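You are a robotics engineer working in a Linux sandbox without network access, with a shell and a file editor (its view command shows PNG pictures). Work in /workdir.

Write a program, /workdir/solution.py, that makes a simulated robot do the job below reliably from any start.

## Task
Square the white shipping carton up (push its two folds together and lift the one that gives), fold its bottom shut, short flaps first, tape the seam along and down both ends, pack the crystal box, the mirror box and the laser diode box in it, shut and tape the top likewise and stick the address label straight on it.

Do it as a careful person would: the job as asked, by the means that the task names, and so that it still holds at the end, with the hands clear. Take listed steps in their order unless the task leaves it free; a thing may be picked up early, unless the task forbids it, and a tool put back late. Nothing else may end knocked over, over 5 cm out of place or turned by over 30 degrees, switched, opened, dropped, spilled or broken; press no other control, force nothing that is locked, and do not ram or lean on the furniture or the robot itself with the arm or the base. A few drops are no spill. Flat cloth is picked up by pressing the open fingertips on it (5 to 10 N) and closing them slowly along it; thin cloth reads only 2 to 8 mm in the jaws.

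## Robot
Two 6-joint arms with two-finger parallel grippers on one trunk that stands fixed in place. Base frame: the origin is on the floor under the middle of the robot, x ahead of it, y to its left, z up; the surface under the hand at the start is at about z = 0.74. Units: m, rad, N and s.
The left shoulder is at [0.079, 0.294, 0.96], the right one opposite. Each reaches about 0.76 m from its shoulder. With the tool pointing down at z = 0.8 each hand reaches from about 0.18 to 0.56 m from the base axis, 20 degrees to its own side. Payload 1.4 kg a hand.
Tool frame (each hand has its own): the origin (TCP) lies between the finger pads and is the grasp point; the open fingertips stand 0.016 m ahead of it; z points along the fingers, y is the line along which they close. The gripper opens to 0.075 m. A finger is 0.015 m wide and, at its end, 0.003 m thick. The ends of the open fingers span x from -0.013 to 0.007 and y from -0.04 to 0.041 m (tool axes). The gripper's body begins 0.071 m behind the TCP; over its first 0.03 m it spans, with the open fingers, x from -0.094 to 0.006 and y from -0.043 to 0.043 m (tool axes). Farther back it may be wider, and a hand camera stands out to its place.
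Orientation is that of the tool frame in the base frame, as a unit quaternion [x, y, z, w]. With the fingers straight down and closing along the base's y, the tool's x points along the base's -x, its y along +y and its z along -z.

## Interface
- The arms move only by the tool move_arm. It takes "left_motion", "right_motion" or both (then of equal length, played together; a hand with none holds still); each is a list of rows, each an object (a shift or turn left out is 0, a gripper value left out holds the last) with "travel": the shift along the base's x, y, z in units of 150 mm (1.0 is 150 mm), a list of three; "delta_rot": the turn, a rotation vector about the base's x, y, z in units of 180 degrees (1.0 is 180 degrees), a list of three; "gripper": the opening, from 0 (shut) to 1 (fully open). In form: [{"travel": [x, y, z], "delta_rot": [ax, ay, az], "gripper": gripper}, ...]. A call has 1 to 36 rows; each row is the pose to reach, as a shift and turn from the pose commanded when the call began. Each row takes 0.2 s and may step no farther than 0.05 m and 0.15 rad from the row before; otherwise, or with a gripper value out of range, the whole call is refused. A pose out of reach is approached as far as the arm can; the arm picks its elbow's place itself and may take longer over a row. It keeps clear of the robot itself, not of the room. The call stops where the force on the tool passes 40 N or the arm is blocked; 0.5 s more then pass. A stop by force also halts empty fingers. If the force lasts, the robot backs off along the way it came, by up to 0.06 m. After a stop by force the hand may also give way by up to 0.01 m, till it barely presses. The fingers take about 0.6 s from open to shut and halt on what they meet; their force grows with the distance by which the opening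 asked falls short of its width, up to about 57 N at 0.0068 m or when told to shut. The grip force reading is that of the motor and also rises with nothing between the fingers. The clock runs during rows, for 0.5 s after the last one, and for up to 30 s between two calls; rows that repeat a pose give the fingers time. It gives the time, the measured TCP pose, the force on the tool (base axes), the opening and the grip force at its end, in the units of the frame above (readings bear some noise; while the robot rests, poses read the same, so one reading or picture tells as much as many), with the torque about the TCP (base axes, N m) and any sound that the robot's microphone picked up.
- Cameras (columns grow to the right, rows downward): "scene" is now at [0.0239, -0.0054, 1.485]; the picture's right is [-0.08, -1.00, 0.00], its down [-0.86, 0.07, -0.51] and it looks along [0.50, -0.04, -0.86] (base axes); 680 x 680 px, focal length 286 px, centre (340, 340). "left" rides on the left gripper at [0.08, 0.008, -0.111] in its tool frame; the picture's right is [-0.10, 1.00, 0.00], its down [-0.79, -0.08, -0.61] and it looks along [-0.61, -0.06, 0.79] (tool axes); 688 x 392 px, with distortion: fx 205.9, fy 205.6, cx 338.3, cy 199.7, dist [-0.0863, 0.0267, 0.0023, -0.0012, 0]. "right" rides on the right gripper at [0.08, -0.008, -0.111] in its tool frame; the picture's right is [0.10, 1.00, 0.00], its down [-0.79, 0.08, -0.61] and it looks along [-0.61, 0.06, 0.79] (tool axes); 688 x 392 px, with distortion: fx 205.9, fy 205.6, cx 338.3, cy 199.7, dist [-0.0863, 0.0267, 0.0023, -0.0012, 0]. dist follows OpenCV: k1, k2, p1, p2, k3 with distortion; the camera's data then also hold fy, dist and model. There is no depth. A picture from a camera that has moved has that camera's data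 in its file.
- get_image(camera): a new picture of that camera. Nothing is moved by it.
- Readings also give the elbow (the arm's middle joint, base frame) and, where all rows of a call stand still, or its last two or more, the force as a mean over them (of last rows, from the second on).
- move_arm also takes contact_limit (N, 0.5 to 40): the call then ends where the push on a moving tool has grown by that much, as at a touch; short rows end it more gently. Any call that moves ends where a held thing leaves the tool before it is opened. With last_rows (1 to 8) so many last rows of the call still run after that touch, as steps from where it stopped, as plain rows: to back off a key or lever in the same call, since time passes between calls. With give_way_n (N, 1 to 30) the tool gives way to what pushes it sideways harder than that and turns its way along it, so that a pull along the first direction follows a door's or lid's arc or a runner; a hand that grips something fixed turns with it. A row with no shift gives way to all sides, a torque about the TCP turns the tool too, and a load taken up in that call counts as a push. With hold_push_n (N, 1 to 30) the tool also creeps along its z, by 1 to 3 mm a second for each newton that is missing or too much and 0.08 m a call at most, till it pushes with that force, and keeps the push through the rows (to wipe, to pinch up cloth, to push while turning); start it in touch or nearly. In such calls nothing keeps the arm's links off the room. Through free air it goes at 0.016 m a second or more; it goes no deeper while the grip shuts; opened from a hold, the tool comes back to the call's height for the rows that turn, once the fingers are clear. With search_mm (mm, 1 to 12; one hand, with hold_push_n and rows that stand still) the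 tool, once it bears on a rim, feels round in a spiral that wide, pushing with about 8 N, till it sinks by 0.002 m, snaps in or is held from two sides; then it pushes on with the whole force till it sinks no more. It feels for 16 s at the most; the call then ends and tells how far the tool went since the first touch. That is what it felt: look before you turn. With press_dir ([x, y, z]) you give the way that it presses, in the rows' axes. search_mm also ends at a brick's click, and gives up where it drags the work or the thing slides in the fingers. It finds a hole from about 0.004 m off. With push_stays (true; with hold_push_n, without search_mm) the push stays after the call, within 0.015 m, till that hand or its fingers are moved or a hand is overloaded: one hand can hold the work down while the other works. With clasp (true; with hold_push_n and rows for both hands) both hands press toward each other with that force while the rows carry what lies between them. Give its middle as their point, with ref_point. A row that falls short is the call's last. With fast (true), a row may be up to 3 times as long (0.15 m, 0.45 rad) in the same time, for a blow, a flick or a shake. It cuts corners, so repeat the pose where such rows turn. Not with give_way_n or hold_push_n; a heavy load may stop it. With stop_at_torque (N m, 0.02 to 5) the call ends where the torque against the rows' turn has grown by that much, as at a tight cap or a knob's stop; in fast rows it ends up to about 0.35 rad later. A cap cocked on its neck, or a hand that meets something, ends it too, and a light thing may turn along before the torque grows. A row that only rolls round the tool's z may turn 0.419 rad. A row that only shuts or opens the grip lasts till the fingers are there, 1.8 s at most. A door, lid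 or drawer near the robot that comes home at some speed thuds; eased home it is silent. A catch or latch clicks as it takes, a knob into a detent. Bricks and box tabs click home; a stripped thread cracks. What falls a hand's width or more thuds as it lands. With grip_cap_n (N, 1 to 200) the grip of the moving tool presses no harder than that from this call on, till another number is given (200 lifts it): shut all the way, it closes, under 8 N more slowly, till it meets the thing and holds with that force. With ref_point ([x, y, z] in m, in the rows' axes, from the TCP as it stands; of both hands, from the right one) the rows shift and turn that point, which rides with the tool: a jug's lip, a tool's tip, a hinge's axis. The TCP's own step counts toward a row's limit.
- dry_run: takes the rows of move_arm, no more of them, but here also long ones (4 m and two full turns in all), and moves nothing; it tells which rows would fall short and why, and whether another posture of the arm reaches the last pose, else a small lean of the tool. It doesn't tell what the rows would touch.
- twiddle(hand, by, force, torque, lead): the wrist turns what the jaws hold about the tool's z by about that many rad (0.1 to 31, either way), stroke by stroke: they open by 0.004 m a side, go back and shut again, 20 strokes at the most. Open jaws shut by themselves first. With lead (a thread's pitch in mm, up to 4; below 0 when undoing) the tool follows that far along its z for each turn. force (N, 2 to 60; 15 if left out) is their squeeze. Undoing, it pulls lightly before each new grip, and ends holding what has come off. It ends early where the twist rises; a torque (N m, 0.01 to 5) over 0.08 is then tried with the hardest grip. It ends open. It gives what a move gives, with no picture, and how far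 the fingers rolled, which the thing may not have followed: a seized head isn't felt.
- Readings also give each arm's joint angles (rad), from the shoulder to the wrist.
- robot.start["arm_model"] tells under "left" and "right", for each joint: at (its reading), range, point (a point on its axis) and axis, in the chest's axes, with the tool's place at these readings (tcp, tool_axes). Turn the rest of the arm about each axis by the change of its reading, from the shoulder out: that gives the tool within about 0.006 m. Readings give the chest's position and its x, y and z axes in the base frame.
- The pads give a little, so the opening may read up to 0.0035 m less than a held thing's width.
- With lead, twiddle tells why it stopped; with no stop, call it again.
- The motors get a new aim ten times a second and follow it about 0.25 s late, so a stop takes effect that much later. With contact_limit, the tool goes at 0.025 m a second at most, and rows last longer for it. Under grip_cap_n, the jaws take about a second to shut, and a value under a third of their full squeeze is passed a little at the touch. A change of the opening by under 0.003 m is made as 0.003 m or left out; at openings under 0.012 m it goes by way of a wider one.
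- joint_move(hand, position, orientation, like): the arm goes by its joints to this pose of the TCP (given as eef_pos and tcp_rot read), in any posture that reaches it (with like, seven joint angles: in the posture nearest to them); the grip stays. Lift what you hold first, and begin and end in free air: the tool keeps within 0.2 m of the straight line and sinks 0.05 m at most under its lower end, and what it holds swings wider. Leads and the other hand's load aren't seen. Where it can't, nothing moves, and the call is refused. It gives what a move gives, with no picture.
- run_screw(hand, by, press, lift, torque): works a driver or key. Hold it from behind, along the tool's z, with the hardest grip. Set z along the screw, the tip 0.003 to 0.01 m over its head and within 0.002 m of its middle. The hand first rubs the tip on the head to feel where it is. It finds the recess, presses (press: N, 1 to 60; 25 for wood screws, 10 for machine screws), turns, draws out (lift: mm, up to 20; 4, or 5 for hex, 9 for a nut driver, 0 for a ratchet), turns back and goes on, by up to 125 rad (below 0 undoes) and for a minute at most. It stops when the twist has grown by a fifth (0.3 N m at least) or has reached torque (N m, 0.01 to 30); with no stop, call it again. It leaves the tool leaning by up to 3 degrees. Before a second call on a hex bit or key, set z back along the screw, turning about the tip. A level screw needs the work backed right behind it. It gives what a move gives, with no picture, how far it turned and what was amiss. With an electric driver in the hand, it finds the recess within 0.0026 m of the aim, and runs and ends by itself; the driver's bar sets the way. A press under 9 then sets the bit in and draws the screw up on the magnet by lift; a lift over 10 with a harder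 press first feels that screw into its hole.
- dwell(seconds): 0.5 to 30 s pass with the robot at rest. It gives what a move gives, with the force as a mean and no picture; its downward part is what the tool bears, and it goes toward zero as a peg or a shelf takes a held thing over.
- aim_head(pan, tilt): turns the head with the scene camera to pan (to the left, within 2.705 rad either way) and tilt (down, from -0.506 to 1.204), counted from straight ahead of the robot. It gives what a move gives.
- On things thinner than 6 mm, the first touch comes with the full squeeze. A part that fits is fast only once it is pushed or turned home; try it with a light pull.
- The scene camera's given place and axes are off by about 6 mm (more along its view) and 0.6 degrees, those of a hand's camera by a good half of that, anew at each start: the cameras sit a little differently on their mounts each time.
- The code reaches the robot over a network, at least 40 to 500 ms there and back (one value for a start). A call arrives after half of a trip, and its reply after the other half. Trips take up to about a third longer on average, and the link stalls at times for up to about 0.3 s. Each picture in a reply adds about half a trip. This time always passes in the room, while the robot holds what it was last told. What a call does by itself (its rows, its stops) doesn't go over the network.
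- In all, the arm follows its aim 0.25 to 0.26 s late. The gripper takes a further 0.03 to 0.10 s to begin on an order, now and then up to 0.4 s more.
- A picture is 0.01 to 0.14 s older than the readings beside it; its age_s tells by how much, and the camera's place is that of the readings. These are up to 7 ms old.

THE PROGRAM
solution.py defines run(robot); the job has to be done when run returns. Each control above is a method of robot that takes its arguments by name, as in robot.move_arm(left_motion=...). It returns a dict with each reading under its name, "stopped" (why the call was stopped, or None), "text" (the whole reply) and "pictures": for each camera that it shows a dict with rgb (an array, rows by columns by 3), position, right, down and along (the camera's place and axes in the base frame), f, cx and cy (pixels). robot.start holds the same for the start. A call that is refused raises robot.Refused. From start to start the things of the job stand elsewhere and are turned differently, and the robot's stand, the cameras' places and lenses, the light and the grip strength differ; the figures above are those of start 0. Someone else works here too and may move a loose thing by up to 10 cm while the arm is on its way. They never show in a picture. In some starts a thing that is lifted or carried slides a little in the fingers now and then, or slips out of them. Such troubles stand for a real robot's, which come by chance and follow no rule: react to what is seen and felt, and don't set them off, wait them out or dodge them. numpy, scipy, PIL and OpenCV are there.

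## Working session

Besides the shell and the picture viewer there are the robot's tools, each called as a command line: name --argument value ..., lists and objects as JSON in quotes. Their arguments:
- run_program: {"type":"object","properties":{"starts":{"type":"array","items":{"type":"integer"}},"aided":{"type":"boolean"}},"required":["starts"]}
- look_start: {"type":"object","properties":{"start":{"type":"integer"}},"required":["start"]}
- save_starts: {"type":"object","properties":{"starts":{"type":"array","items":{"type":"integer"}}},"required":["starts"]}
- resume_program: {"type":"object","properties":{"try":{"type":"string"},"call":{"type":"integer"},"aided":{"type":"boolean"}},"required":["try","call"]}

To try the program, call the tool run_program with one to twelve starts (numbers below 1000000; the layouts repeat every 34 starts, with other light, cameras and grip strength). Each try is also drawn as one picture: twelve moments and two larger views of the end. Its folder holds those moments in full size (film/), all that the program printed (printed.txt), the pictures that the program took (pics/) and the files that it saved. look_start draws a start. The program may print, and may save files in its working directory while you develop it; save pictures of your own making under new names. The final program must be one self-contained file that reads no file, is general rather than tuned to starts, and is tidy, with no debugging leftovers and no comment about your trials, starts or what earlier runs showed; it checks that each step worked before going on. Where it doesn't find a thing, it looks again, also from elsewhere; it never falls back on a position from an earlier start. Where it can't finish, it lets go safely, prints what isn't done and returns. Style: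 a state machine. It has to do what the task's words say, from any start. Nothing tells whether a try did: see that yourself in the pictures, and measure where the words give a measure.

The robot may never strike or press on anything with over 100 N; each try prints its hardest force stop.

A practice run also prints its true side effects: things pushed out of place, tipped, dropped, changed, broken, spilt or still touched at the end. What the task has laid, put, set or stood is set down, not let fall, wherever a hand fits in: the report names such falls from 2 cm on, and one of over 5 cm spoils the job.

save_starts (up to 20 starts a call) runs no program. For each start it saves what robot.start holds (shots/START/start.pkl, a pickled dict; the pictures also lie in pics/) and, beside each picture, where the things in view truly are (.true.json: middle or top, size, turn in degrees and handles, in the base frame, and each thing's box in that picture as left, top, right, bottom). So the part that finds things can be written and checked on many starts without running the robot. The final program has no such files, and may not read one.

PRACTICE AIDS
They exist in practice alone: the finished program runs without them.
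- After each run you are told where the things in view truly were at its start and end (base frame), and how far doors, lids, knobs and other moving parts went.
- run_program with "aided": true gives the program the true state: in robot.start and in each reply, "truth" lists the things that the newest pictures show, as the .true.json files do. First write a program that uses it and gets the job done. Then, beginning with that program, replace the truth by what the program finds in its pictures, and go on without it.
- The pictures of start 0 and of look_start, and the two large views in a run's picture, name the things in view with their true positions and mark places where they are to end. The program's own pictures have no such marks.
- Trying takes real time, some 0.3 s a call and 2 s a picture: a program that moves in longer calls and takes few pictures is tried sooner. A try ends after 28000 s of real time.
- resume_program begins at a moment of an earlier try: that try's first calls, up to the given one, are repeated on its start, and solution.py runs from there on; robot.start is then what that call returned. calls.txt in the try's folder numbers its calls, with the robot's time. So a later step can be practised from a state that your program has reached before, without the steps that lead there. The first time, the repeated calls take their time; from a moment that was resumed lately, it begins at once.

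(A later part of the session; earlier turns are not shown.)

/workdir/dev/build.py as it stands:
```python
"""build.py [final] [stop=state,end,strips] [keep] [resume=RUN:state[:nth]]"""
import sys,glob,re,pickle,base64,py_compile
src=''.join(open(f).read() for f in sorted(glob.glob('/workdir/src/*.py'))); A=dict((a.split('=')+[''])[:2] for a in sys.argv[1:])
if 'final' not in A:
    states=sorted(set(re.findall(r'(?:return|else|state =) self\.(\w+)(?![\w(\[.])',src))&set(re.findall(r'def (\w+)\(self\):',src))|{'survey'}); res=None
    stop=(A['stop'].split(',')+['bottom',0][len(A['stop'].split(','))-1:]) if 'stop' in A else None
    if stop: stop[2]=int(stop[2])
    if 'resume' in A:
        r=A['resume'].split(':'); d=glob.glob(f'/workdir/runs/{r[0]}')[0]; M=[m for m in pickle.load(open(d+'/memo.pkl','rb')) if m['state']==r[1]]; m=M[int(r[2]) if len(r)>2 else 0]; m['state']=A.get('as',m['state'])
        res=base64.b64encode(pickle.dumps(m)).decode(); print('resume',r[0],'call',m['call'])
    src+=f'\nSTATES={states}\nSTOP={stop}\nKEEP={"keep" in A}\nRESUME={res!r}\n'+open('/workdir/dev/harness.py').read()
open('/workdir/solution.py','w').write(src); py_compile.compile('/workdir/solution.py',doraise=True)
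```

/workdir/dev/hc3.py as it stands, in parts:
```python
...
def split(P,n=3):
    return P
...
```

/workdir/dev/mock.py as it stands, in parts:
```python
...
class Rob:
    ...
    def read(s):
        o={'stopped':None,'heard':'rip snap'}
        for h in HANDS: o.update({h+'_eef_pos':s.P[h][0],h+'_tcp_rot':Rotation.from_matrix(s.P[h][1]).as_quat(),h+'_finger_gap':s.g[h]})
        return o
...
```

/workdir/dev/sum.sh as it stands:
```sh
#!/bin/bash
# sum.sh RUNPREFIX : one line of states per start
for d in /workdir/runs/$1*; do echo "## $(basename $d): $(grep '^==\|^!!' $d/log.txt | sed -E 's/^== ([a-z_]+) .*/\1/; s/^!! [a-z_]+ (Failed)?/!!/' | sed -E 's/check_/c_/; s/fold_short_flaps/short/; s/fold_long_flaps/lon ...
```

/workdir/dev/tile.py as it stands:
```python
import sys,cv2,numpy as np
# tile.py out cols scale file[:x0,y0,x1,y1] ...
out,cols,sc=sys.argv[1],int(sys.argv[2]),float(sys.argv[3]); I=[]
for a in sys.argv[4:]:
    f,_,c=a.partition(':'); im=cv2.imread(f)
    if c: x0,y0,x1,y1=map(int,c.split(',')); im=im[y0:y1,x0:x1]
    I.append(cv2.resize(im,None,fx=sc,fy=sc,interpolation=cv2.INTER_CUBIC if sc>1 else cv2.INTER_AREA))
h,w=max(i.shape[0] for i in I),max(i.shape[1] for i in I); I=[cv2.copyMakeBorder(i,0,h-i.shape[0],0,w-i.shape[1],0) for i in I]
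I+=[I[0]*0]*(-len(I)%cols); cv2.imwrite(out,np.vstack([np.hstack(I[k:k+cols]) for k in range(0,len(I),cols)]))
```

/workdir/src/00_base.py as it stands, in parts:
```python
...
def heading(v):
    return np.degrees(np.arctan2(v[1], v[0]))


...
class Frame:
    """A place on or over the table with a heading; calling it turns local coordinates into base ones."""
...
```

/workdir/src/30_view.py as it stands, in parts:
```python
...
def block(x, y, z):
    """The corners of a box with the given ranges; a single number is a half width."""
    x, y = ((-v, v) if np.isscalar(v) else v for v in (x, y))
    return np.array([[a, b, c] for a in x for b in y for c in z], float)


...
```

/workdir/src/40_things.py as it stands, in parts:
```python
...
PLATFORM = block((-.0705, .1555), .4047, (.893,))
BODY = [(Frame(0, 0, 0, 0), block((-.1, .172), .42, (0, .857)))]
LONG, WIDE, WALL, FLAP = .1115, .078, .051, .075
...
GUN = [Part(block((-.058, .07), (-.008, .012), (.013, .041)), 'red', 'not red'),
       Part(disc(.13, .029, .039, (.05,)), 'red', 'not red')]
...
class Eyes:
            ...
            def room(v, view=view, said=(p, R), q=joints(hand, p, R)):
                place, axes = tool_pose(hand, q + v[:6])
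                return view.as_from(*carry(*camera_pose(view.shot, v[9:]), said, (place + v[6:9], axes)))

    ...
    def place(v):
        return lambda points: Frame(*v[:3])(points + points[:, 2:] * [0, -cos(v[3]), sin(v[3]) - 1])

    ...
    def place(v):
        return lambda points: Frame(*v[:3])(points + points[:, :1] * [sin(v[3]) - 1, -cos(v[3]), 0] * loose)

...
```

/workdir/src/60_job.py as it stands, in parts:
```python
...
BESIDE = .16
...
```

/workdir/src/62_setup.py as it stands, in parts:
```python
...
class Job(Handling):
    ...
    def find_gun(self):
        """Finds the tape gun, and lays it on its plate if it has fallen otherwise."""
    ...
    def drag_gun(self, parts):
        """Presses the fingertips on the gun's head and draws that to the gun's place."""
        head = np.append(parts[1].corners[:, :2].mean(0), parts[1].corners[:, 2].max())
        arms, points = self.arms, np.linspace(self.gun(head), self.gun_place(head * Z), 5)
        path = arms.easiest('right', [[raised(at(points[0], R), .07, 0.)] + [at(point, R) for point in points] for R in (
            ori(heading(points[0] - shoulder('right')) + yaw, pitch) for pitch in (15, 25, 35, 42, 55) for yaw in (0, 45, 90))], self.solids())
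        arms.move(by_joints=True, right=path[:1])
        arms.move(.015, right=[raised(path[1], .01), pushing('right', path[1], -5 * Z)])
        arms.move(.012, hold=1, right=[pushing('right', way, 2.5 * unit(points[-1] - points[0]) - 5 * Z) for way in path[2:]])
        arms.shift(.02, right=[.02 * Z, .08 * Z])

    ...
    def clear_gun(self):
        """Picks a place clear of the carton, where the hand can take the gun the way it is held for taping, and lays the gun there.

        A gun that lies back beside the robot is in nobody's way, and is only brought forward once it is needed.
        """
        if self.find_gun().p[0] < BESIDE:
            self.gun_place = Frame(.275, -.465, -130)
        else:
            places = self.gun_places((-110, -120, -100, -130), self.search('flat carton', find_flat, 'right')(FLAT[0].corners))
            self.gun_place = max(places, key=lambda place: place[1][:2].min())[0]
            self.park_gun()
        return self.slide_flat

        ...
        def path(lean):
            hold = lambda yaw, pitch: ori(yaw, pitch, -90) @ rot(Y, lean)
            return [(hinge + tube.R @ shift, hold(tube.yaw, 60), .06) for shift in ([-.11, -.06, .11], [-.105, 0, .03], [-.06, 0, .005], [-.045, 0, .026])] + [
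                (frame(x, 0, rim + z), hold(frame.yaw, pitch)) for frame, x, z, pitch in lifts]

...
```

```bash
cd /workdir; python3 - <<'E'
import sys; sys.path.insert(0,'dev'); from ed import *
sub("block((-.1, .172), .42, (0, .857))","block((-.1, .172), .43, (0, .857))")
sub("""        if self.find_gun().p[0] < BESIDE:
            self.gun_place = Frame(.275, -.465, -130)
""","""        if self.find_gun().p[0] < BESIDE:
            handle = self.gun.p - np.clip(self.gun.p[1] + .515, 0, .04) * Y
            self.gun_home, self.gun_place = Frame(*handle[:2], heading(self.gun(.25, 0) - handle)), Frame(.275, -.465, -130)
""")
sub("""        A gun that lies back beside the robot is in nobody's way, and is only brought forward once it is needed.
""","""        A gun that lies back beside the robot is in nobody's way, and is only brought forward once it is needed;
        it is returned with its handle a little farther out, where the hand has room.
""")
E
cat > src/68_exp.py <<'E'

    def exp(self):
        g = Frame(.082, -.475, 344.4)
        handle = g.p - np.clip(g.p[1] + .515, 0, .04) * Y
        self.gun_home, self.gun_place = Frame(*handle[:2], heading(g(.25, 0) - handle)), Frame(.275, -.465, -130)
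        return self.tape
E
python3 dev/build.py resume=136_start67:tape as=exp
```

```text
resume 136_start67 call 275
```

resume_program --try "136_start67" --call 275 --aided true

```text
start 67: the program ran to its end; ended at 873 s after 252 calls; force stops 0; side effects: none; picture: runs/138_start67/film.png
truly, at the start (base frame, m): crystal box middle [0.469, -0.038, 0.757], turned -64.0 degrees; white shipping carton inside top [0.355, -0.165, 0.818], turned -160.0 degrees; mirror box middle [0.407, 0.016, 0.757], turned 141.0 degrees; laser diode box middle [0.551, 0.163, 0.755], turned 34.0 degrees; address label middle [0.615, -0.052, 0.815], turned -114.0 degrees; white shipping carton back bottom flap middle [0.199, -0.175, 0.751], turned to 0.0 degrees (shut 90.0, open 0.0); white shipping carton front bottom flap middle [0.34, -0.123, 0.742], turned to 0.0 degrees (shut 90.0, open 0.0); white shipping carton left bottom flap middle [0.374, -0.115, 0.748], turned to 0.0 degrees (shut 90.0, open 0.0); white shipping carton back wall middle [0.23, -0.258, 0.751], turned to 178.0 degrees (shut 90.0, open 0.0); white shipping carton left wall middle [0.404, -0.195, 0.748], turned to 2.0 degrees (shut 90.0, open 0.0); white shipping carton right bottom flap middle [0.168, -0.191, 0.744], turned to -0.0 degrees (shut 90.0, open 0.0); white shipping carton back top flap middle [0.261, -0.342, 0.751], turned to 0.0 degrees (shut 90.0, open 0.0); white shipping carton front top flap middle [0.401, -0.29, 0.742], turned to 0.0 degrees (shut 90.0, open 0.0); white shipping carton left top flap middle [0.433, -0.274, 0.748], turned to 0.0 degrees (shut 90.0, open 0.0); label feeder middle [0.639, -0.063, 0.777], turned -114.0 degrees; red tape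 gun middle [0.175, -0.482, 0.769], turned -16.0 degrees
truly, at the end (base frame, m): white shipping carton middle [0.335, -0.057, 0.866], turned -96.0 degrees; crystal box middle [0.61, 0.241, 0.757], turned -120.0 degrees; white shipping carton inside top [0.412, -0.065, 0.911], turned -96.0 degrees; mirror box middle [0.468, 0.101, 0.757], turned 89.0 degrees; laser diode box middle [0.551, 0.163, 0.755], turned 34.0 degrees; address label middle [0.615, -0.052, 0.815], turned -114.0 degrees; red tape gun middle [0.236, -0.466, 0.769], turned -18.0 degrees; white shipping carton left wall middle [0.424, 0.045, 0.866], turned to 89.5 degrees (shut 90.0, open 0.0); white shipping carton left bottom flap middle [0.42, 0.008, 0.915], turned to 86.7 degrees (shut 90.0, open 0.0); leaflet middle [0.544, -0.517, 0.873], turned -133.0 degrees; white shipping carton right wall middle [0.399, -0.177, 0.866], turned to 89.5 degrees (shut 90.0, open 0.0); white shipping carton left top flap middle [0.424, 0.045, 0.782], turned to -0.1 degrees (shut 90.0, open 0.0); white shipping carton front bottom flap middle [0.359, -0.059, 0.947], turned to 39.4 degrees (shut 90.0, open 0.0); white shipping carton right bottom flap middle [0.404, -0.139, 0.915], turned to 87.3 degrees (shut 90.0, open 0.0); white shipping carton right top flap middle [0.399, -0.177, 0.782], turned to -0.1 degrees (shut 90.0, open 0.0); white shipping carton front top flap middle [0.335, -0.057, 0.778], turned to -0.2 degrees (shut 90.0, open 0.0)
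truly, parts that move: white shipping carton back bottom flap turns from 90 (shut) to 0 (open) degrees: 0 at the start, 0 to 50.6 on the way, 50.6 at the end; white shipping carton front bottom flap turns from 90 (shut) to 0 (open) degrees: 0 at the start, 0 to 39.4 on the way, 39.4 at the end; white shipping carton left bottom flap turns from 90 (shut) to 0 (open) degrees: 0 at the start, 0 to 86.7 on the way, 86.7 at the end; white shipping carton back wall turns from 90 (shut) to 0 (open) degrees: 178 at the start, 90.5 to 178 on the way, 90.5 at the end; white shipping carton left wall turns from 90 (shut) to 0 (open) degrees: 2 at the start, 2 to 89.5 on the way, 89.5 at the end; white shipping carton right bottom flap turns from 90 (shut) to 0 (open) degrees: -0 at the start, -0 to 87.3 on the way, 87.3 at the end; white shipping carton back top flap turns from 90 (shut) to 0 (open) degrees: 0 at the start, 0 to 1.9 on the way, 1.9 at the end; white shipping carton front top flap turns from 90 (shut) to 0 (open) degrees: 0 at the start, -0.2 to 0 on the way, -0.2 at the end
tape: the tape gun had to be dragged within reach
tape: the tape gun had to be dragged within reach
tape: the tape gun had to be dragged within reach
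tape: the tape gun had to be dragged within reach
tape: the tape gun had to be dragged within reach
tape: the tape gun had to be dragged within reach
tape: the tape gun had to be dragged within reach
Not done: tape (bottom) and all that follows it.
```

```bash
cd /workdir; dev/sum.sh 138 | cut -c1-900;  grep -n "find_gun (\|MOVED\|^!!\|bright\|askew" runs/138_start67/log.txt | cut -c1-130
```

```text
## 138_start67:  tape !!('the tape gun had to be dragged within reach') c_tape tape !!('the tape gun had to be dragged within reach') c_tape tape !!('the tape gun had to be dragged within reach') c_tape tape !!('the tape gun had to be dragged within reach') c_tape tape !!('the tape gun had to be dragged within reach') c_tape tape !!('the tape gun had to be dragged within reach') c_tape tape !!('the tape gun had to be dragged within reach') c_tape
taped 0.00 0.00; taped 0.00 0.00; taped 0.00 0.00; taped 0.00 0.00; taped 0.00 0.00; taped 0.00 0.00; taped 0.00 0.00; 
9:  ? find_gun ('(0.082,-0.475,344.4)', True) T(0.411,-0.065,-6.0)
18:  ? find_gun ('(0.082,-0.475,344.3)', True) T(0.411,-0.065,-6.0)
23:   MOVED leaflet [0.544, -0.517, 0.873] -133.0 drag_gun:1130<gun_path:1146
26:!! tape Failed('the tape gun had to be dragged within reach')
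48:  ? find_gun ('(0.148,-0.459,341.7)', True) T(0.411,-0.065,-6.0)
57:  ? find_gun ('(0.148,-0.459,341.7)', True) T(0.411,-0.065,-6.0)
64:!! tape Failed('the tape gun had to be dragged within reach')
86:  ? find_gun ('(0.145,-0.457,342.1)', True) T(0.411,-0.065,-6.0)
95:  ? find_gun ('(0.145,-0.457,342.0)', True) T(0.411,-0.065,-6.0)
102:!! tape Failed('the tape gun had to be dragged within reach')
124:  ? find_gun ('(0.145,-0.457,342.2)', True) T(0.411,-0.065,-6.0)
133:  ? find_gun ('(0.145,-0.457,342.1)', True) T(0.411,-0.065,-6.0)
140:!! tape Failed('the tape gun had to be dragged within reach')
162:  ? find_gun ('(0.145,-0.457,342.2)', True) T(0.411,-0.065,-6.0)
171:  ? find_gun ('(0.144,-0.457,342.2)', True) T(0.411,-0.065,-6.0)
178:!! tape Failed('the tape gun had to be dragged within reach')
200:  ? find_gun ('(0.144,-0.456,342.2)', True) T(0.411,-0.065,-6.0)
209:  ? find_gun ('(0.144,-0.456,342.2)', True) T(0.411,-0.065,-6.0)
216:!! tape Failed('the tape gun had to be dragged within reach')
238:  ? find_gun ('(0.143,-0.455,342.3)', True) T(0.411,-0.065,-6.0)
247:  ? find_gun ('(0.143,-0.455,342.3)', True) T(0.411,-0.065,-6.0)
254:!! tape Failed('the tape gun had to be dragged within reach')
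```

```bash
cd /workdir; sed -n '19,26p;58,64p' runs/138_start67/log.txt | cut -c1-130; grep -n "^GUN\|^OVERT\|^GUN_SHAPE" -A2 src/40_things.py | cut -c1-200 | head -20; python3 - <<'E'
exec(open('solution.py').read().split('# ======== development')[0])
print(GUN[1].corners.mean(0), GUN[1].corners.min(0), GUN[1].corners.max(0))
E
python3 dev/tile.py /tmp/a.png 2 1 $(ls runs/138_start67/pics/*scene.png | tail -1) $(ls runs/138_start67/pics/*right.png | tail -1)
```

```text
  293 [512] home:849<search:859 r e[-1,1,-1] a0 F[0,0,1] g0 m10   | C[0.335, -0.057, 0.866] y-96 t90 w90 bab=51 leb=87 rib=87 frb=
   dry []
  295 [514] drag_gun:1128<gun_path:1146 r e[0,-1,1] a0 F[0,0,-1] g0 m40   | C[0.335, -0.057, 0.866] y-96 t90 w90 bab=51 leb=87 rib
  296 [516] drag_gun:1129<gun_path:1146 r e[-3,3,5] a1 F[1,-1,-12] g0 m12   | C[0.335, -0.057, 0.866] y-96 t90 w90 bab=51 leb=87 r
   MOVED leaflet [0.544, -0.517, 0.873] -133.0 drag_gun:1130<gun_path:1146
  297 [519] drag_gun:1130<gun_path:1146 r e[5,-2,5] a2 F[3,0,-9] g0 m12   | C[0.335, -0.057, 0.866] y-96 t90 w90 bab=51 leb=87 rib
  298 [521] drag_gun:1131<gun_path:1146 r e[-4,1,0] a0 F[0,0,0] g0 m33   | C[0.335, -0.057, 0.866] y-96 t90 w90 bab=51 leb=87 rib=
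!! tape Failed('the tape gun had to be dragged within reach')
  329 [567] home:849<search:859 r e[0,-1,-2] a0 F[0,0,1] g75 m10   | C[0.335, -0.057, 0.866] y-96 t90 w90 bab=51 leb=87 rib=87 frb
   dry []
  331 [569] drag_gun:1128<gun_path:1146 r e[2,-1,2] a0 F[0,0,-1] g0 m41   | C[0.335, -0.057, 0.866] y-96 t90 w90 bab=51 leb=87 rib
  332 [571] drag_gun:1129<gun_path:1146 r e[-4,3,5] a1 F[1,-1,-11] g0 m12   | C[0.335, -0.057, 0.866] y-96 t90 w90 bab=51 leb=87 r
  333 [573] drag_gun:1130<gun_path:1146 r e[0,0,4] a0 F[-1,2,-10] g0 m12   | C[0.335, -0.057, 0.866] y-96 t90 w90 bab=51 leb=87 ri
  334 [575] drag_gun:1131<gun_path:1146 r e[-1,0,-3] a0 F[0,0,2] g0 m37   | C[0.335, -0.057, 0.866] y-96 t90 w90 bab=51 leb=87 rib
!! tape Failed('the tape gun had to be dragged within reach')
17:GUN_SHAPE = block((-.06, .25), (-.045, .085), (0, .058))
18-FEEDER_SHAPE = block((-.06, .085), .06, (0, .076))
19:GUN = [Part(block((-.058, .07), (-.008, .012), (.013, .041)), 'red', 'not red'),
20-       Part(disc(.13, .029, .039, (.05,)), 'red', 'not red')]
21:OVERTURNED_GUN = [Part(block((-.058, .058), (-.012, .008), (.015, .043)), 'red', 'not red'),
22-                  Part(np.array([[.058, .012, .055], [.058, -.04, .055], [.155, -.04, .055], [.232, .035, .055]]), 'grey', 'not grey')]
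23-LABEL_HALF, LABEL_HEIGHT = np.array([.057, .038]), .075
[0.13  0.029 0.05 ] [ 0.091     -0.0094075  0.05     ] [0.169     0.0674075 0.05     ]
```

View /tmp/a.png

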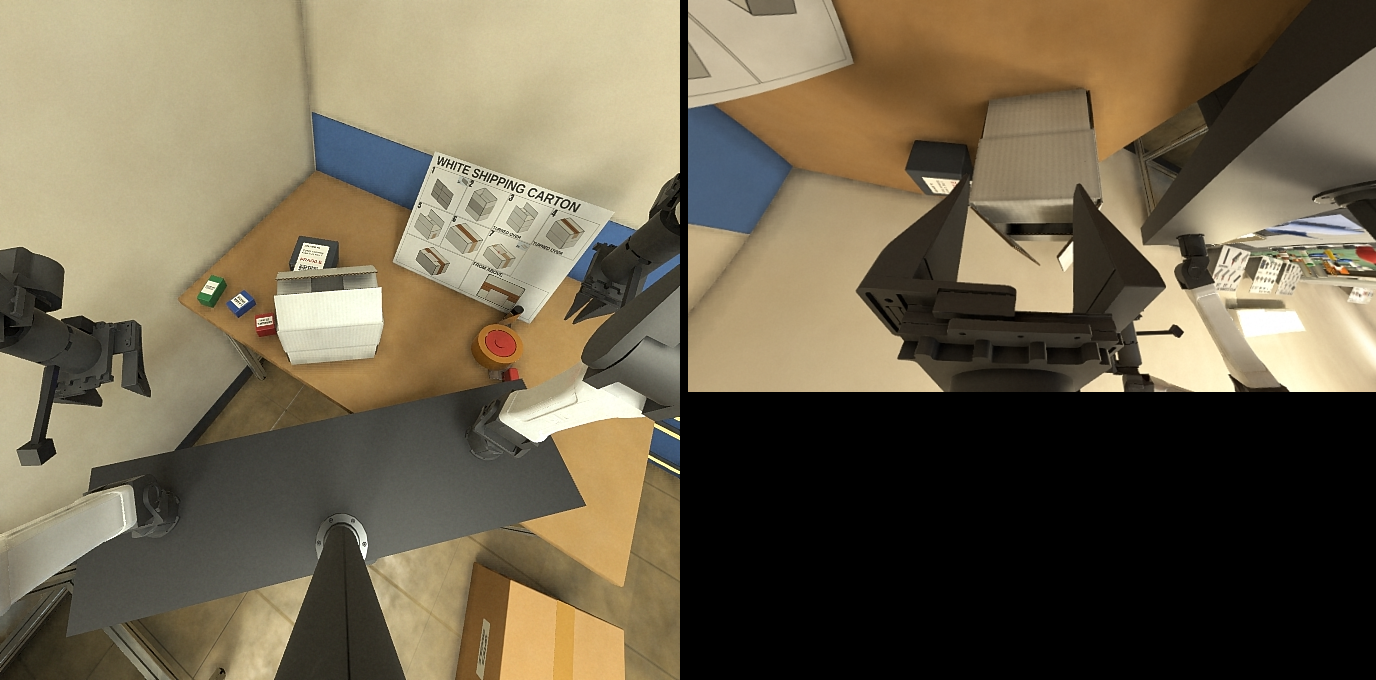

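```bash
cd /workdir; python3 - <<'E'
import sys; sys.path.insert(0,'dev'); from ed import *
sub('''draws that to the gun's place."""''','''draws that to the gun's place, or out from the robot's side."""''')
sub("""        arms, points = self.arms, np.linspace(self.gun(head), self.gun_place(head * Z), 5)
""","""        end = self.gun(head) - .06 * Y if self.gun.p[0] < BESIDE else self.gun_place(head * Z)
        arms, points = self.arms, np.linspace(self.gun(head), end, 5)
""")
E
python3 dev/build.py resume=136_start67:tape as=exp
```

```text
resume 136_start67 call 275
```

resume_program --try "136_start67" --call 275 --aided true

```text
start 67: the program ran to its end; ended at 1614 s after 546 calls; force stops 0; side effects: none; picture: runs/139_start67/film.png
truly, at the start (base frame, m): crystal box middle [0.469, -0.038, 0.757], turned -64.0 degrees; white shipping carton inside top [0.355, -0.165, 0.818], turned -160.0 degrees; mirror box middle [0.407, 0.016, 0.757], turned 141.0 degrees; laser diode box middle [0.551, 0.163, 0.755], turned 34.0 degrees; address label middle [0.615, -0.052, 0.815], turned -114.0 degrees; white shipping carton back bottom flap middle [0.199, -0.175, 0.751], turned to 0.0 degrees (shut 90.0, open 0.0); white shipping carton front bottom flap middle [0.34, -0.123, 0.742], turned to 0.0 degrees (shut 90.0, open 0.0); white shipping carton left bottom flap middle [0.374, -0.115, 0.748], turned to 0.0 degrees (shut 90.0, open 0.0); white shipping carton back wall middle [0.23, -0.258, 0.751], turned to 178.0 degrees (shut 90.0, open 0.0); white shipping carton left wall middle [0.404, -0.195, 0.748], turned to 2.0 degrees (shut 90.0, open 0.0); white shipping carton right bottom flap middle [0.168, -0.191, 0.744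], turned to -0.0 degrees (shut 90.0, open 0.0); white shipping carton back top flap middle [0.261, -0.342, 0.751], turned to 0.0 degrees (shut 90.0, open 0.0); white shipping carton front top flap middle [0.401, -0.29, 0.742], turned to 0.0 degrees (shut 90.0, open 0.0); white shipping carton left top flap middle [0.433, -0.274, 0.748], turned to 0.0 degrees (shut 90.0, open 0.0); label feeder middle [0.639, -0.063, 0.777], turned -114.0 degrees; red tape gun middle [0.175, -0.482, 0.769], turned -16.0 degrees
truly, at the end (base frame, m): white shipping carton middle [0.502, -0.145, 0.792], turned -96.0 degrees; address label middle [0.454, -0.143, 0.845], turned 174.0 degrees; red tape gun middle [0.178, -0.516, 0.769], turned -7.0 degrees; leaflet middle [0.54, -0.514, 0.873], turned -135.0 degrees; white shipping carton right wall middle [0.414, -0.249, 0.792], turned to 90.0 degrees (shut 90.0, open 0.0); white shipping carton right top flap middle [0.418, -0.211, 0.839], turned to 89.8 degrees (shut 90.0, open 0.0); white shipping carton back top flap middle [0.387, -0.133, 0.843], turned to 90.1 degrees (shut 90.0, open 0.0); white shipping carton back wall middle [0.349, -0.129, 0.792], turned to 90.0 degrees (shut 90.0, open 0.0); white shipping carton left wall middle [0.437, -0.026, 0.792], turned to 90.0 degrees (shut 90.0, open 0.0); white shipping carton left top flap middle [0.433, -0.064, 0.839], turned to 89.8 degrees (shut 90.0, open 0.0); white shipping carton front top flap middle [0.464, -0.141, 0.843], turned to 90.1 degrees (shut 90.0, open 0.0)
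truly, parts that move: white shipping carton back bottom flap turns from 90 (shut) to 0 (open) degrees: 0 at the start, 0 to 90.3 on the way, 90 at the end; white shipping carton front bottom flap turns from 90 (shut) to 0 (open) degrees: 0 at the start, 0 to 90.3 on the way, 90 at the end; white shipping carton left bottom flap turns from 90 (shut) to 0 (open) degrees: 0 at the start, 0 to 90 on the way, 89.7 at the end; white shipping carton back wall turns from 90 (shut) to 0 (open) degrees: 178 at the start, 89.9 to 178 on the way, 90 at the end; white shipping carton left wall turns from 90 (shut) to 0 (open) degrees: 2 at the start, 2 to 90.1 on the way, 90 at the end; white shipping carton right bottom flap turns from 90 (shut) to 0 (open) degrees: -0 at the start, -0 to 90 on the way, 89.7 at the end; white shipping carton back top flap turns from 90 (shut) to 0 (open) degrees: 0 at the start, -21.4 to 90.3 on the way, 90.1 at the end; white shipping carton front top flap turns from 90 (shut) to 0 (open) degrees: 0 at the start, -11 to 90.3 on the way, 90.1 at the end
tape: the tape gun had to be dragged within reach
tape: the arm was stopped (stopped in row 28 (right hand): the held thing left the tool; the commanded pose is now the measured one)
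The job is at its end.
```

```bash
cd /workdir; dev/sum.sh 139 | cut -c1-900;  grep -n "find_gun (\|MOVED\|^!!\|bright\|askew" runs/139_start67/log.txt | cut -c1-130
```

```text
## 139_start67:  tape !!('the tape gun had to be dragged within reach') c_tape TAPED TIPPED PACKED short long tape !!('the arm was stopped (stopped in row 28 (right hand): the held thin c_tape turnx3 tape c_tape FINISHED
taped 0.00 0.00; taped 1.00 1.00; taped 1.00 1.00; taped 1.00 1.00; taped 1.00 1.00; askew -0.51 0.00; 
9:  ? find_gun ('(0.081,-0.475,344.2)', True) T(0.411,-0.065,-6.0)
18:  ? find_gun ('(0.082,-0.475,344.3)', True) T(0.411,-0.065,-6.0)
25:!! tape Failed('the tape gun had to be dragged within reach')
42:  ? find_gun ('(0.090,-0.545,343.2)', True) T(0.411,-0.065,-6.0)
46:  ? find_gun ('(0.090,-0.545,343.2)', True) T(0.411,-0.065,-6.0)
63:  ? find_gun ('(0.276,-0.461,229.7)', True) T(0.411,-0.065,-6.0)
72:  ? find_gun ('(0.276,-0.461,229.7)', True) T(0.410,-0.064,-6.0)
162:  ? find_gun ('(0.268,-0.469,229.7)', True) T(0.403,-0.092,178.0)
166:  ? find_gun ('(0.268,-0.469,229.7)', True) T(0.403,-0.092,178.0)
415:  ? find_gun ('(0.269,-0.466,230.0)', True) T(0.272,-0.131,179.0)
424:  ? find_gun ('(0.269,-0.465,230.2)', True) T(0.272,-0.131,179.0)
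487:!! tape Failed('the arm was stopped (stopped in row 28 (right hand): the held thing left the tool; the commanded pose is now t
518:  ? find_gun ('(0.183,-0.504,262.9)', True) T(0.578,-0.156,-6.0)
519:  ? find_gun ('(0.183,-0.505,262.9)', True) T(0.578,-0.156,-6.0)
532:  ? find_gun ('(0.277,-0.458,229.4)', True) T(0.578,-0.156,-6.0)
536:  ? find_gun ('(0.277,-0.458,229.4)', True) T(0.578,-0.156,-6.0)
607:  ? find_gun ('(0.271,-0.463,230.0)', True) T(0.578,-0.153,-6.0)
608:  ? find_gun ('(0.271,-0.463,230.0)', True) T(0.578,-0.153,-6.0)
627:  ? find_gun ('(0.084,-0.521,352.4)', True) T(0.578,-0.153,-6.0)
640:    bright 233.0 67.583984
656:    askew -0.5140369360240884
```

```bash
cd /workdir; rm src/68_exp.py; python3 dev/build.py
```

```text
(no output)
```

run_program --starts '[70,63,64,66,108,114]' --aided true

```text
start 70: the program ran to its end; ended at 376 s after 266 calls; force stops 0; side effects: none; picture: runs/140_start70/film.png
truly, at the start (base frame, m): crystal box middle [0.487, 0.108, 0.757], turned 2.0 degrees; white shipping carton inside top [0.414, -0.269, 0.818], turned -132.0 degrees; mirror box middle [0.476, -0.053, 0.757], turned -175.0 degrees; laser diode box middle [0.346, -0.086, 0.755], turned -66.0 degrees; address label middle [0.57, -0.101, 0.815], turned -139.0 degrees; white shipping carton back bottom flap middle [0.281, -0.351, 0.751], turned to 0.0 degrees (shut 90.0, open 0.0); white shipping carton right bottom flap middle [0.261, -0.379, 0.744], turned to -0.0 degrees (shut 90.0, open 0.0); white shipping carton front bottom flap middle [0.382, -0.239, 0.742], turned to 0.0 degrees (shut 90.0, open 0.0); white shipping carton left bottom flap middle [0.408, -0.216, 0.748], turned to 0.0 degrees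 (shut 90.0, open 0.0); white shipping carton back wall middle [0.347, -0.41, 0.751], turned to 178.0 degrees (shut 90.0, open 0.0); white shipping carton left wall middle [0.471, -0.273, 0.748], turned to 2.0 degrees (shut 90.0, open 0.0); white shipping carton back top flap middle [0.413, -0.47, 0.751], turned to 0.0 degrees (shut 90.0, open 0.0); white shipping carton front top flap middle [0.514, -0.358, 0.742], turned to 0.0 degrees (shut 90.0, open 0.0); label feeder middle [0.587, -0.12, 0.777], turned -139.0 degrees; white shipping carton left top flap middle [0.534, -0.329, 0.748], turned to 0.0 degrees (shut 90.0, open 0.0); red tape gun middle [0.013, -0.526, 0.769], turned -30.0 degrees
truly, at the end (base frame, m): white shipping carton middle [0.291, -0.113, 0.742], turned -111.0 degrees; crystal box middle [0.481, 0.093, 0.757], turned 88.0 degrees; white shipping carton inside top [0.249, -0.097, 0.819], turned -111.0 degrees; mirror box middle [0.547, 0.203, 0.757], turned -126.0 degrees; laser diode box middle [0.602, 0.101, 0.755], turned -80.0 degrees; address label middle [0.57, -0.101, 0.815], turned -139.0 degrees; red tape gun middle [0.013, -0.526, 0.769], turned -30.0 degrees; white shipping carton right top flap middle [0.304, -0.316, 0.744], turned to -0.1 degrees (shut 90.0, open 0.0); leaflet middle [0.446, -0.637, 0.873], turned -136.0 degrees; white shipping carton right wall middle [0.225, -0.286, 0.744], turned to 2.0 degrees (shut 90.0, open 0.0); white shipping carton back top flap middle [0.32, -0.284, 0.751], turned to 0.5 degrees (shut 90.0, open 0.0); white shipping carton back wall middle [0.237, -0.253, 0.751], turned to 178.0 degrees (shut 90.0, open 0.0); white shipping carton back bottom flap middle [0.154, -0.221, 0.751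], turned to 0.0 degrees (shut 90.0, open 0.0); white shipping carton left bottom flap middle [0.224, -0.05, 0.748], turned to 0.4 degrees (shut 90.0, open 0.0)
truly, parts that move: white shipping carton back bottom flap turns from 90 (shut) to 0 (open) degrees: 0 at the start, 0 to 0 on the way, 0 at the end; white shipping carton right bottom flap turns from 90 (shut) to 0 (open) degrees: -0 at the start, -0 to -0 on the way, -0 at the end; white shipping carton front bottom flap turns from 90 (shut) to 0 (open) degrees: 0 at the start, -0.3 to 0 on the way, 0 at the end; white shipping carton left bottom flap turns from 90 (shut) to 0 (open) degrees: 0 at the start, 0 to 0.7 on the way, 0.4 at the end; white shipping carton back wall turns from 90 (shut) to 0 (open) degrees: 178 at the start, 178 to 178 on the way, 178 at the end; white shipping carton left wall turns from 90 (shut) to 0 (open) degrees: 2 at the start, 2 to 2 on the way, 2 at the end; white shipping carton back top flap turns from 90 (shut) to 0 (open) degrees: 0 at the start, 0 to 0.5 on the way, 0.5 at the end; white shipping carton front top flap turns from 90 (shut) to 0 (open) degrees: 0 at the start, 0 to 0 on the way, 0 at the end
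Not done: slide_flat (bottom) and all that follows it.

start 63: the program ran to its end; ended at 1346 s after 727 calls; force stops 0; side effects: none; picture: runs/140_start63/film.png
truly, at the start (base frame, m): white shipping carton middle [0.387, -0.159, 0.742], turned -10.0 degrees; crystal box middle [0.402, 0.272, 0.757], turned -15.0 degrees; white shipping carton inside top [0.379, -0.203, 0.818], turned -10.0 degrees; mirror box middle [0.518, 0.239, 0.757], turned -128.0 degrees; laser diode box middle [0.386, 0.068, 0.755], turned -96.0 degrees; address label middle [0.602, 0.085, 0.815], turned -97.0 degrees; white shipping carton left wall middle [0.353, -0.153, 0.748], turned to 2.0 degrees (shut 90.0, open 0.0); white shipping carton left bottom flap middle [0.338, -0.236, 0.748], turned to 0.0 degrees (shut 90.0, open 0.0); white shipping carton front bottom flap middle [0.371, -0.247, 0.742], turned to 0.0 degrees (shut 90.0, open 0.0); white shipping carton left top flap middle [0.368, -0.069, 0.748], turned to 0.0 degrees (shut 90.0, open 0.0); white shipping carton front top flap middle [0.403, -0.072, 0.742], turned to 0.0 degrees (shut 90.0, open 0.0); white shipping carton back wall middle [0.535, -0.186, 0.751], turned to 178.0 degrees (shut 90.0, open 0.0); white shipping carton back bottom flap middle [0.519, -0.273, 0.751], turned to 0.0 degrees (shut 90.0, open 0.0); white shipping carton back top flap middle [0.55, -0.098, 0.751], turned to 0.0 degrees (shut 90.0, open 0.0); red tape gun middle [0.455, -0.405, 0.769], turned -9.0 degrees; label feeder middle [0.628, 0.082, 0.777], turned -97.0 degrees
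truly, at the end (base frame, m): white shipping carton middle [0.514, -0.142, 0.792], turned -97.0 degrees; address label middle [0.463, -0.142, 0.845], turned 175.0 degrees; red tape gun middle [0.453, -0.405, 0.769], turned -9.0 degrees; white shipping carton right wall middle [0.424, -0.244, 0.792], turned to 89.4 degrees (shut 90.0, open 0.0); white shipping carton right top flap middle [0.428, -0.206, 0.839], turned to 89.8 degrees (shut 90.0, open 0.0); white shipping carton back top flap middle [0.399, -0.129, 0.843], turned to 90.2 degrees (shut 90.0, open 0.0); white shipping carton back wall middle [0.361, -0.124, 0.792], turned to 90.6 degrees (shut 90.0, open 0.0)
truly, parts that move: white shipping carton left wall turns from 90 (shut) to 0 (open) degrees: 2 at the start, 2 to 135 on the way, 89.4 at the end; white shipping carton left bottom flap turns from 90 (shut) to 0 (open) degrees: 0 at the start, -0.1 to 94.5 on the way, 89.7 at the end; white shipping carton front bottom flap turns from 90 (shut) to 0 (open) degrees: 0 at the start, -1 to 90.3 on the way, 90 at the end; white shipping carton left top flap turns from 90 (shut) to 0 (open) degrees: 0 at the start, -0.2 to 102.2 on the way, 89.8 at the end; white shipping carton front top flap turns from 90 (shut) to 0 (open) degrees: 0 at the start, -11.6 to 90.3 on the way, 90.2 at the end; white shipping carton back wall turns from 90 (shut) to 0 (open) degrees: 178 at the start, 45 to 178 on the way, 90.6 at the end; white shipping carton back bottom flap turns from 90 (shut) to 0 (open) degrees: 0 at the start, -20.5 to 90.3 on the way, 90 at the end; white shipping carton back top flap turns from 90 (shut) to 0 (open) degrees: 0 at the start, -19.8 to 90.3 on the way, 90.2 at the end
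tape: the arm was stopped (stopped in row 25 (right hand): the held thing left the tool; the commanded pose is now the measured one)
The job is at its end.

start 64: the program ran to its end; ended at 1059 s after 547 calls; force stops 1, the hardest at 40 N; side effects: none; picture: runs/140_start64/film.png
truly, at the start (base frame, m): white shipping carton middle [0.46, -0.092, 0.742], turned -83.0 degrees; crystal box middle [0.415, 0.219, 0.757], turned -165.0 degrees; white shipping carton inside top [0.416, -0.098, 0.818], turned -83.0 degrees; mirror box middle [0.327, 0.182, 0.757], turned -108.0 degrees; laser diode box middle [0.435, 0.098, 0.755], turned -30.0 degrees; address label middle [0.602, 0.1, 0.815], turned -103.0 degrees; white shipping carton back bottom flap middle [0.39, -0.252, 0.751], turned to 0.0 degrees (shut 90.0, open 0.0); white shipping carton front bottom flap middle [0.372, -0.103, 0.742], turned to 0.0 degrees (shut 90.0, open 0.0); white shipping carton left bottom flap middle [0.372, -0.068, 0.748], turned to 0.0 degrees (shut 90.0, open 0.0); white shipping carton back wall middle [0.479, -0.241, 0.751], turned to 178.0 degrees (shut 90.0, open 0.0); white shipping carton left wall middle [0.456, -0.058, 0.748], turned to 2.0 degrees (shut 90.0, open 0.0); white shipping carton back top flap middle [0.567, -0.23, 0.751], turned to 0.0 degrees (shut 90.0, open 0.0); white shipping carton front top flap middle [0.548, -0.082, 0.742], turned to 0.0 degrees (shut 90.0, open 0.0); white shipping carton left top flap middle [0.54, -0.047, 0.748], turned to 0.0 degrees (shut 90.0, open 0.0); red tape gun middle [0.45, -0.479, 0.769], turned 4.0 degrees; label feeder middle [0.627, 0.094, 0.777], turned -103.0 degrees
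truly, at the end (base frame, m): white shipping carton middle [0.312, -0.069, 0.792], turned 91.0 degrees; crystal box middle [0.429, -0.035, 0.764], turned -1.0 degrees; mirror box middle [0.38, -0.128, 0.765], turned -90.0 degrees; laser diode box middle [0.315, 0.383, 0.755], turned -57.0 degrees; address label middle [0.602, 0.1, 0.815], turned -103.0 degrees; red tape gun middle [0.381, -0.556, 0.769], turned -110.0 degrees; white shipping carton right top flap middle [0.387, 0.045, 0.877], turned to -1.5 degrees (shut 90.0, open 0.0); white shipping carton right wall middle [0.388, 0.044, 0.792], turned to 89.5 degrees (shut 90.0, open 0.0); white shipping carton left top flap middle [0.39, -0.179, 0.877], turned to 1.2 degrees (shut 90.0, open 0.0); white shipping carton front top flap middle [0.311, -0.069, 0.881], turned to -0.7 degrees (shut 90.0, open 0.0); white shipping carton left wall middle [0.39, -0.179, 0.792], turned to 89.5 degrees (shut 90.0, open 0.0); white shipping carton right bottom flap middle [0.388, 0.006, 0.746], turned to 89.8 degrees (shut 90.0, open 0.0)
truly, parts that move: white shipping carton back bottom flap turns from 90 (shut) to 0 (open) degrees: 0 at the start, -21 to 90.3 on the way, 90.1 at the end; white shipping carton front bottom flap turns from 90 (shut) to 0 (open) degrees: 0 at the start, -10.3 to 90.3 on the way, 90.1 at the end; white shipping carton left bottom flap turns from 90 (shut) to 0 (open) degrees: 0 at the start, -1.4 to 98.5 on the way, 89.8 at the end; white shipping carton back wall turns from 90 (shut) to 0 (open) degrees: 178 at the start, 45 to 178 on the way, 90.5 at the end; white shipping carton left wall turns from 90 (shut) to 0 (open) degrees: 2 at the start, 2 to 135 on the way, 89.5 at the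 end; white shipping carton back top flap turns from 90 (shut) to 0 (open) degrees: 0 at the start, -19.8 to 11.7 on the way, 1.1 at the end; white shipping carton front top flap turns from 90 (shut) to 0 (open) degrees: 0 at the start, -10.1 to 4.9 on the way, -0.7 at the end; white shipping carton left top flap turns from 90 (shut) to 0 (open) degrees: 0 at the start, 0 to 5 on the way, 1.2 at the end
pack: the laser diode box is not in the fingers
pack: something is in the way to the laser diode box
pack: the arm was stopped (stopped in row 8 (left hand): the force on the tool passed its limit at 40 N (the readings are from after the stop); the commanded pose is now the measured one)
pack: something is in the way to the laser diode box
pack: something is in the way to the laser diode box
pack: something is in the way to the laser diode box
pack: something is in the way to the laser diode box
Not done: pack (top) and all that follows it.

start 66: the program ran to its end; ended at 1347 s after 720 calls; force stops 1, the hardest at 40 N; side effects: none; picture: runs/140_start66/film.png
truly, at the start (base frame, m): crystal box middle [0.407, 0.086, 0.757], turned -82.0 degrees; white shipping carton inside top [0.43, -0.127, 0.818], turned -88.0 degrees; mirror box middle [0.447, 0.204, 0.757], turned 65.0 degrees; laser diode box middle [0.315, 0.112, 0.755], turned 7.0 degrees; address label middle [0.569, 0.141, 0.815], turned -126.0 degrees; white shipping carton left bottom flap middle [0.389, -0.094, 0.748], turned to 0.0 degrees (shut 90.0, open 0.0); white shipping carton front bottom flap middle [0.386, -0.129, 0.742], turned to 0.0 degrees (shut 90.0, open 0.0); white shipping carton back bottom flap middle [0.391, -0.279, 0.751], turned to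 0.0 degrees (shut 90.0, open 0.0); white shipping carton left wall middle [0.474, -0.091, 0.748], turned to 2.0 degrees (shut 90.0, open 0.0); white shipping carton back wall middle [0.48, -0.276, 0.751], turned to 178.0 degrees (shut 90.0, open 0.0); white shipping carton left top flap middle [0.559, -0.088, 0.748], turned to 0.0 degrees (shut 90.0, open 0.0); label feeder middle [0.59, 0.126, 0.777], turned -126.0 degrees; white shipping carton front top flap middle [0.564, -0.123, 0.742], turned to 0.0 degrees (shut 90.0, open 0.0); white shipping carton back top flap middle [0.569, -0.273, 0.751], turned to 0.0 degrees (shut 90.0, open 0.0)
truly, at the end (base frame, m): white shipping carton middle [0.517, -0.141, 0.792], turned -96.0 degrees; address label middle [0.46, -0.136, 0.845], turned 175.0 degrees; white shipping carton right wall middle [0.429, -0.245, 0.792], turned to 89.4 degrees (shut 90.0, open 0.0); white shipping carton right top flap middle [0.432, -0.207, 0.839], turned to 89.8 degrees (shut 90.0, open 0.0); red tape gun middle [0.532, -0.504, 0.769], turned 13.0 degrees; white shipping carton back top flap middle [0.401, -0.131, 0.843], turned to 90.1 degrees (shut 90.0, open 0.0); white shipping carton back wall middle [0.363, -0.127, 0.792], turned to 90.6 degrees (shut 90.0, open 0.0)
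truly, parts that move: white shipping carton left bottom flap turns from 90 (shut) to 0 (open) degrees: 0 at the start, -0.1 to 95.6 on the way, 89.7 at the end; white shipping carton front bottom flap turns from 90 (shut) to 0 (open) degrees: 0 at the start, -1.4 to 90.3 on the way, 90 at the end; white shipping carton back bottom flap turns from 90 (shut) to 0 (open) degrees: 0 at the start, -22 to 90.3 on the way, 90 at the end; white shipping carton left wall turns from 90 (shut) to 0 (open) degrees: 2 at the start, 2 to 135 on the way, 89.4 at the end; white shipping carton back wall turns from 90 (shut) to 0 (open) degrees: 178 at the start, 45 to 178 on the way, 90.6 at the end; white shipping carton left top flap turns from 90 (shut) to 0 (open) degrees: 0 at the start, 0 to 100.7 on the way, 89.8 at the end; white shipping carton front top flap turns from 90 (shut) to 0 (open) degrees: 0 at the start, -11.1 to 90.3 on the way, 90.1 at the end; white shipping carton back top flap turns from 90 (shut) to 0 (open) degrees: 0 at the start, -19.5 to 90.3 on the way, 90.1 at the end
make_room: the laser diode box is not in the fingers
square_up: the arm was stopped (stopped in row 9 (left hand): the force on the tool passed its limit at 40 N (the readings are from after the stop); the commanded pose is now the measured one)
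tape: the arm was stopped (stopped in row 30 (right hand): the held thing left the tool; the commanded pose is now the measured one)
The job is at its end.

start 108: the program ran to its end; ended at 1446 s after 720 calls; force stops 0; side effects: none; picture: runs/140_start108/film.png
truly, at the start (base frame, m): crystal box middle [0.383, 0.244, 0.757], turned 105.0 degrees; white shipping carton inside top [0.448, -0.06, 0.818], turned -97.0 degrees; mirror box middle [0.393, 0.116, 0.757], turned -168.0 degrees; laser diode box middle [0.306, 0.132, 0.755], turned -134.0 degrees; address label middle [0.58, 0.163, 0.815], turned -103.0 degrees; white shipping carton front bottom flap middle [0.405, -0.054, 0.742], turned to 0.0 degrees (shut 90.0, open 0.0); white shipping carton left bottom flap middle [0.413, -0.02, 0.748], turned to 0.0 degrees (shut 90.0, open 0.0); white shipping carton back bottom flap middle [0.386, -0.203, 0.751], turned to 0.0 degrees (shut 90.0, open 0.0); white shipping carton left wall middle [0.497, -0.031, 0.748], turned to 2.0 degrees (shut 90.0, open 0.0); white shipping carton back wall middle [0.474, -0.214, 0.751], turned to 178.0 degrees (shut 90.0, open 0.0); label feeder middle [0.605, 0.157, 0.777], turned -103.0 degrees; white shipping carton left top flap middle [0.581, -0.041, 0.748], turned to 0.0 degrees (shut 90.0, open 0.0); white shipping carton front top flap middle [0.581, -0.077, 0.742], turned to 0.0 degrees (shut 90.0, open 0.0); white shipping carton back top flap middle [0.562, -0.225, 0.751], turned to 0.0 degrees (shut 90.0, open 0.0)
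truly, at the end (base frame, m): white shipping carton middle [0.516, -0.142, 0.792], turned -95.0 degrees; address label middle [0.467, -0.136, 0.845], turned 175.0 degrees; red tape gun middle [0.467, -0.423, 0.769], turned 26.0 degrees; white shipping carton right wall middle [0.43, -0.247, 0.792], turned to 89.9 degrees (shut 90.0, open 0.0); white shipping carton right top flap middle [0.433, -0.209, 0.839], turned to 89.8 degrees (shut 90.0, open 0.0); white shipping carton back top flap middle [0.401, -0.132, 0.843], turned to 90.1 degrees (shut 90.0, open 0.0); white shipping carton back wall middle [0.363, -0.129, 0.792], turned to 90.1 degrees (shut 90.0, open 0.0)
truly, parts that move: white shipping carton front bottom flap turns from 90 (shut) to 0 (open) degrees: 0 at the start, -0.6 to 90.3 on the way, 90 at the end; white shipping carton left bottom flap turns from 90 (shut) to 0 (open) degrees: 0 at the start, -0.7 to 97 on the way, 89.7 at the end; white shipping carton back bottom flap turns from 90 (shut) to 0 (open) degrees: 0 at the start, -21.3 to 90.3 on the way, 90 at the end; white shipping carton left wall turns from 90 (shut) to 0 (open) degrees: 2 at the start, 2 to 135 on the way, 89.9 at the end; white shipping carton back wall turns from 90 (shut) to 0 (open) degrees: 178 at the start, 45 to 178 on the way, 90.1 at the end; white shipping carton left top flap turns from 90 (shut) to 0 (open) degrees: 0 at the start, 0 to 97.2 on the way, 89.8 at the end; white shipping carton front top flap turns from 90 (shut) to 0 (open) degrees: 0 at the start, -10.5 to 90.3 on the way, 90.1 at the end; white shipping carton back top flap turns from 90 (shut) to 0 (open) degrees: 0 at the start, -20.2 to 90.3 on the way, 90.1 at the end
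square_up: the fold did not give
square_up: the fold did not give
The job is at its end.

start 114: the program ran to its end; ended at 1464 s after 756 calls; force stops 0; side effects: none; picture: runs/140_start114/film.png
truly, at the start (base frame, m): crystal box middle [0.443, 0.257, 0.757], turned 11.0 degrees; white shipping carton inside top [0.375, -0.091, 0.818], turned -104.0 degrees; mirror box middle [0.35, 0.082, 0.757], turned -89.0 degrees; laser diode box middle [0.439, 0.132, 0.755], turned 172.0 degrees; address label middle [0.581, 0.14, 0.815], turned -72.0 degrees; white shipping carton left bottom flap middle [0.344, -0.048, 0.748], turned to 0.0 degrees (shut 90.0, open 0.0); white shipping carton front bottom flap middle [0.332, -0.081, 0.742], turned to 0.0 degrees (shut 90.0, open 0.0); white shipping carton left wall middle [0.426, -0.068, 0.748], turned to 2.0 degrees (shut 90.0, open 0.0); white shipping carton back bottom flap middle [0.297, -0.227, 0.751], turned to 0.0 degrees (shut 90.0, open 0.0); white shipping carton back wall middle [0.383, -0.248, 0.751], turned to 178.0 degrees (shut 90.0, open 0.0); white shipping carton left top flap middle [0.509, -0.088, 0.748], turned to 0.0 degrees (shut 90.0, open 0.0); white shipping carton front top flap middle [0.504, -0.123, 0.742], turned to 0.0 degrees (shut 90.0, open 0.0); white shipping carton back top flap middle [0.469, -0.268, 0.751], turned to 0.0 degrees (shut 90.0, open 0.0); label feeder middle [0.605, 0.148, 0.777], turned -72.0 degrees
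truly, at the end (base frame, m): white shipping carton middle [0.516, -0.141, 0.792], turned -95.0 degrees; address label middle [0.467, -0.135, 0.845], turned 176.0 degrees; red tape gun middle [0.465, -0.483, 0.769], turned 23.0 degrees; white shipping carton right wall middle [0.429, -0.245, 0.792], turned to 90.0 degrees (shut 90.0, open 0.0); white shipping carton right top flap middle [0.433, -0.207, 0.839], turned to 89.8 degrees (shut 90.0, open 0.0); white shipping carton back top flap middle [0.401, -0.13, 0.843], turned to 90.1 degrees (shut 90.0, open 0.0); white shipping carton back wall middle [0.363, -0.126, 0.792], turned to 90.0 degrees (shut 90.0, open 0.0)
truly, parts that move: white shipping carton left bottom flap turns from 90 (shut) to 0 (open) degrees: 0 at the start, -0.2 to 95.7 on the way, 89.7 at the end; white shipping carton front bottom flap turns from 90 (shut) to 0 (open) degrees: 0 at the start, -9.3 to 90.3 on the way, 90 at the end; white shipping carton left wall turns from 90 (shut) to 0 (open) degrees: 2 at the start, 2 to 135 on the way, 90 at the end; white shipping carton back bottom flap turns from 90 (shut) to 0 (open) degrees: 0 at the start, -21.1 to 90.3 on the way, 90 at the end; white shipping carton back wall turns from 90 (shut) to 0 (open) degrees: 178 at the start, 45 to 178 on the way, 90 at the end; white shipping carton left top flap turns from 90 (shut) to 0 (open) degrees: 0 at the start, -1.2 to 99.7 on the way, 89.8 at the end; white shipping carton front top flap turns from 90 (shut) to 0 (open) degrees: 0 at the start, -10.6 to 90.3 on the way, 90.1 at the end; white shipping carton back top flap turns from 90 (shut) to 0 (open) degrees: 0 at the start, -20.6 to 90.3 on the way, 90.1 at the end
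tape: the arm was stopped (stopped in row 27 (right hand): the held thing left the tool; the commanded pose is now the measured one)
pack: the arm was stopped (stopped in row 3 (left hand): the held thing left the tool; the commanded pose is now the measured one)
The job is at its end.
```

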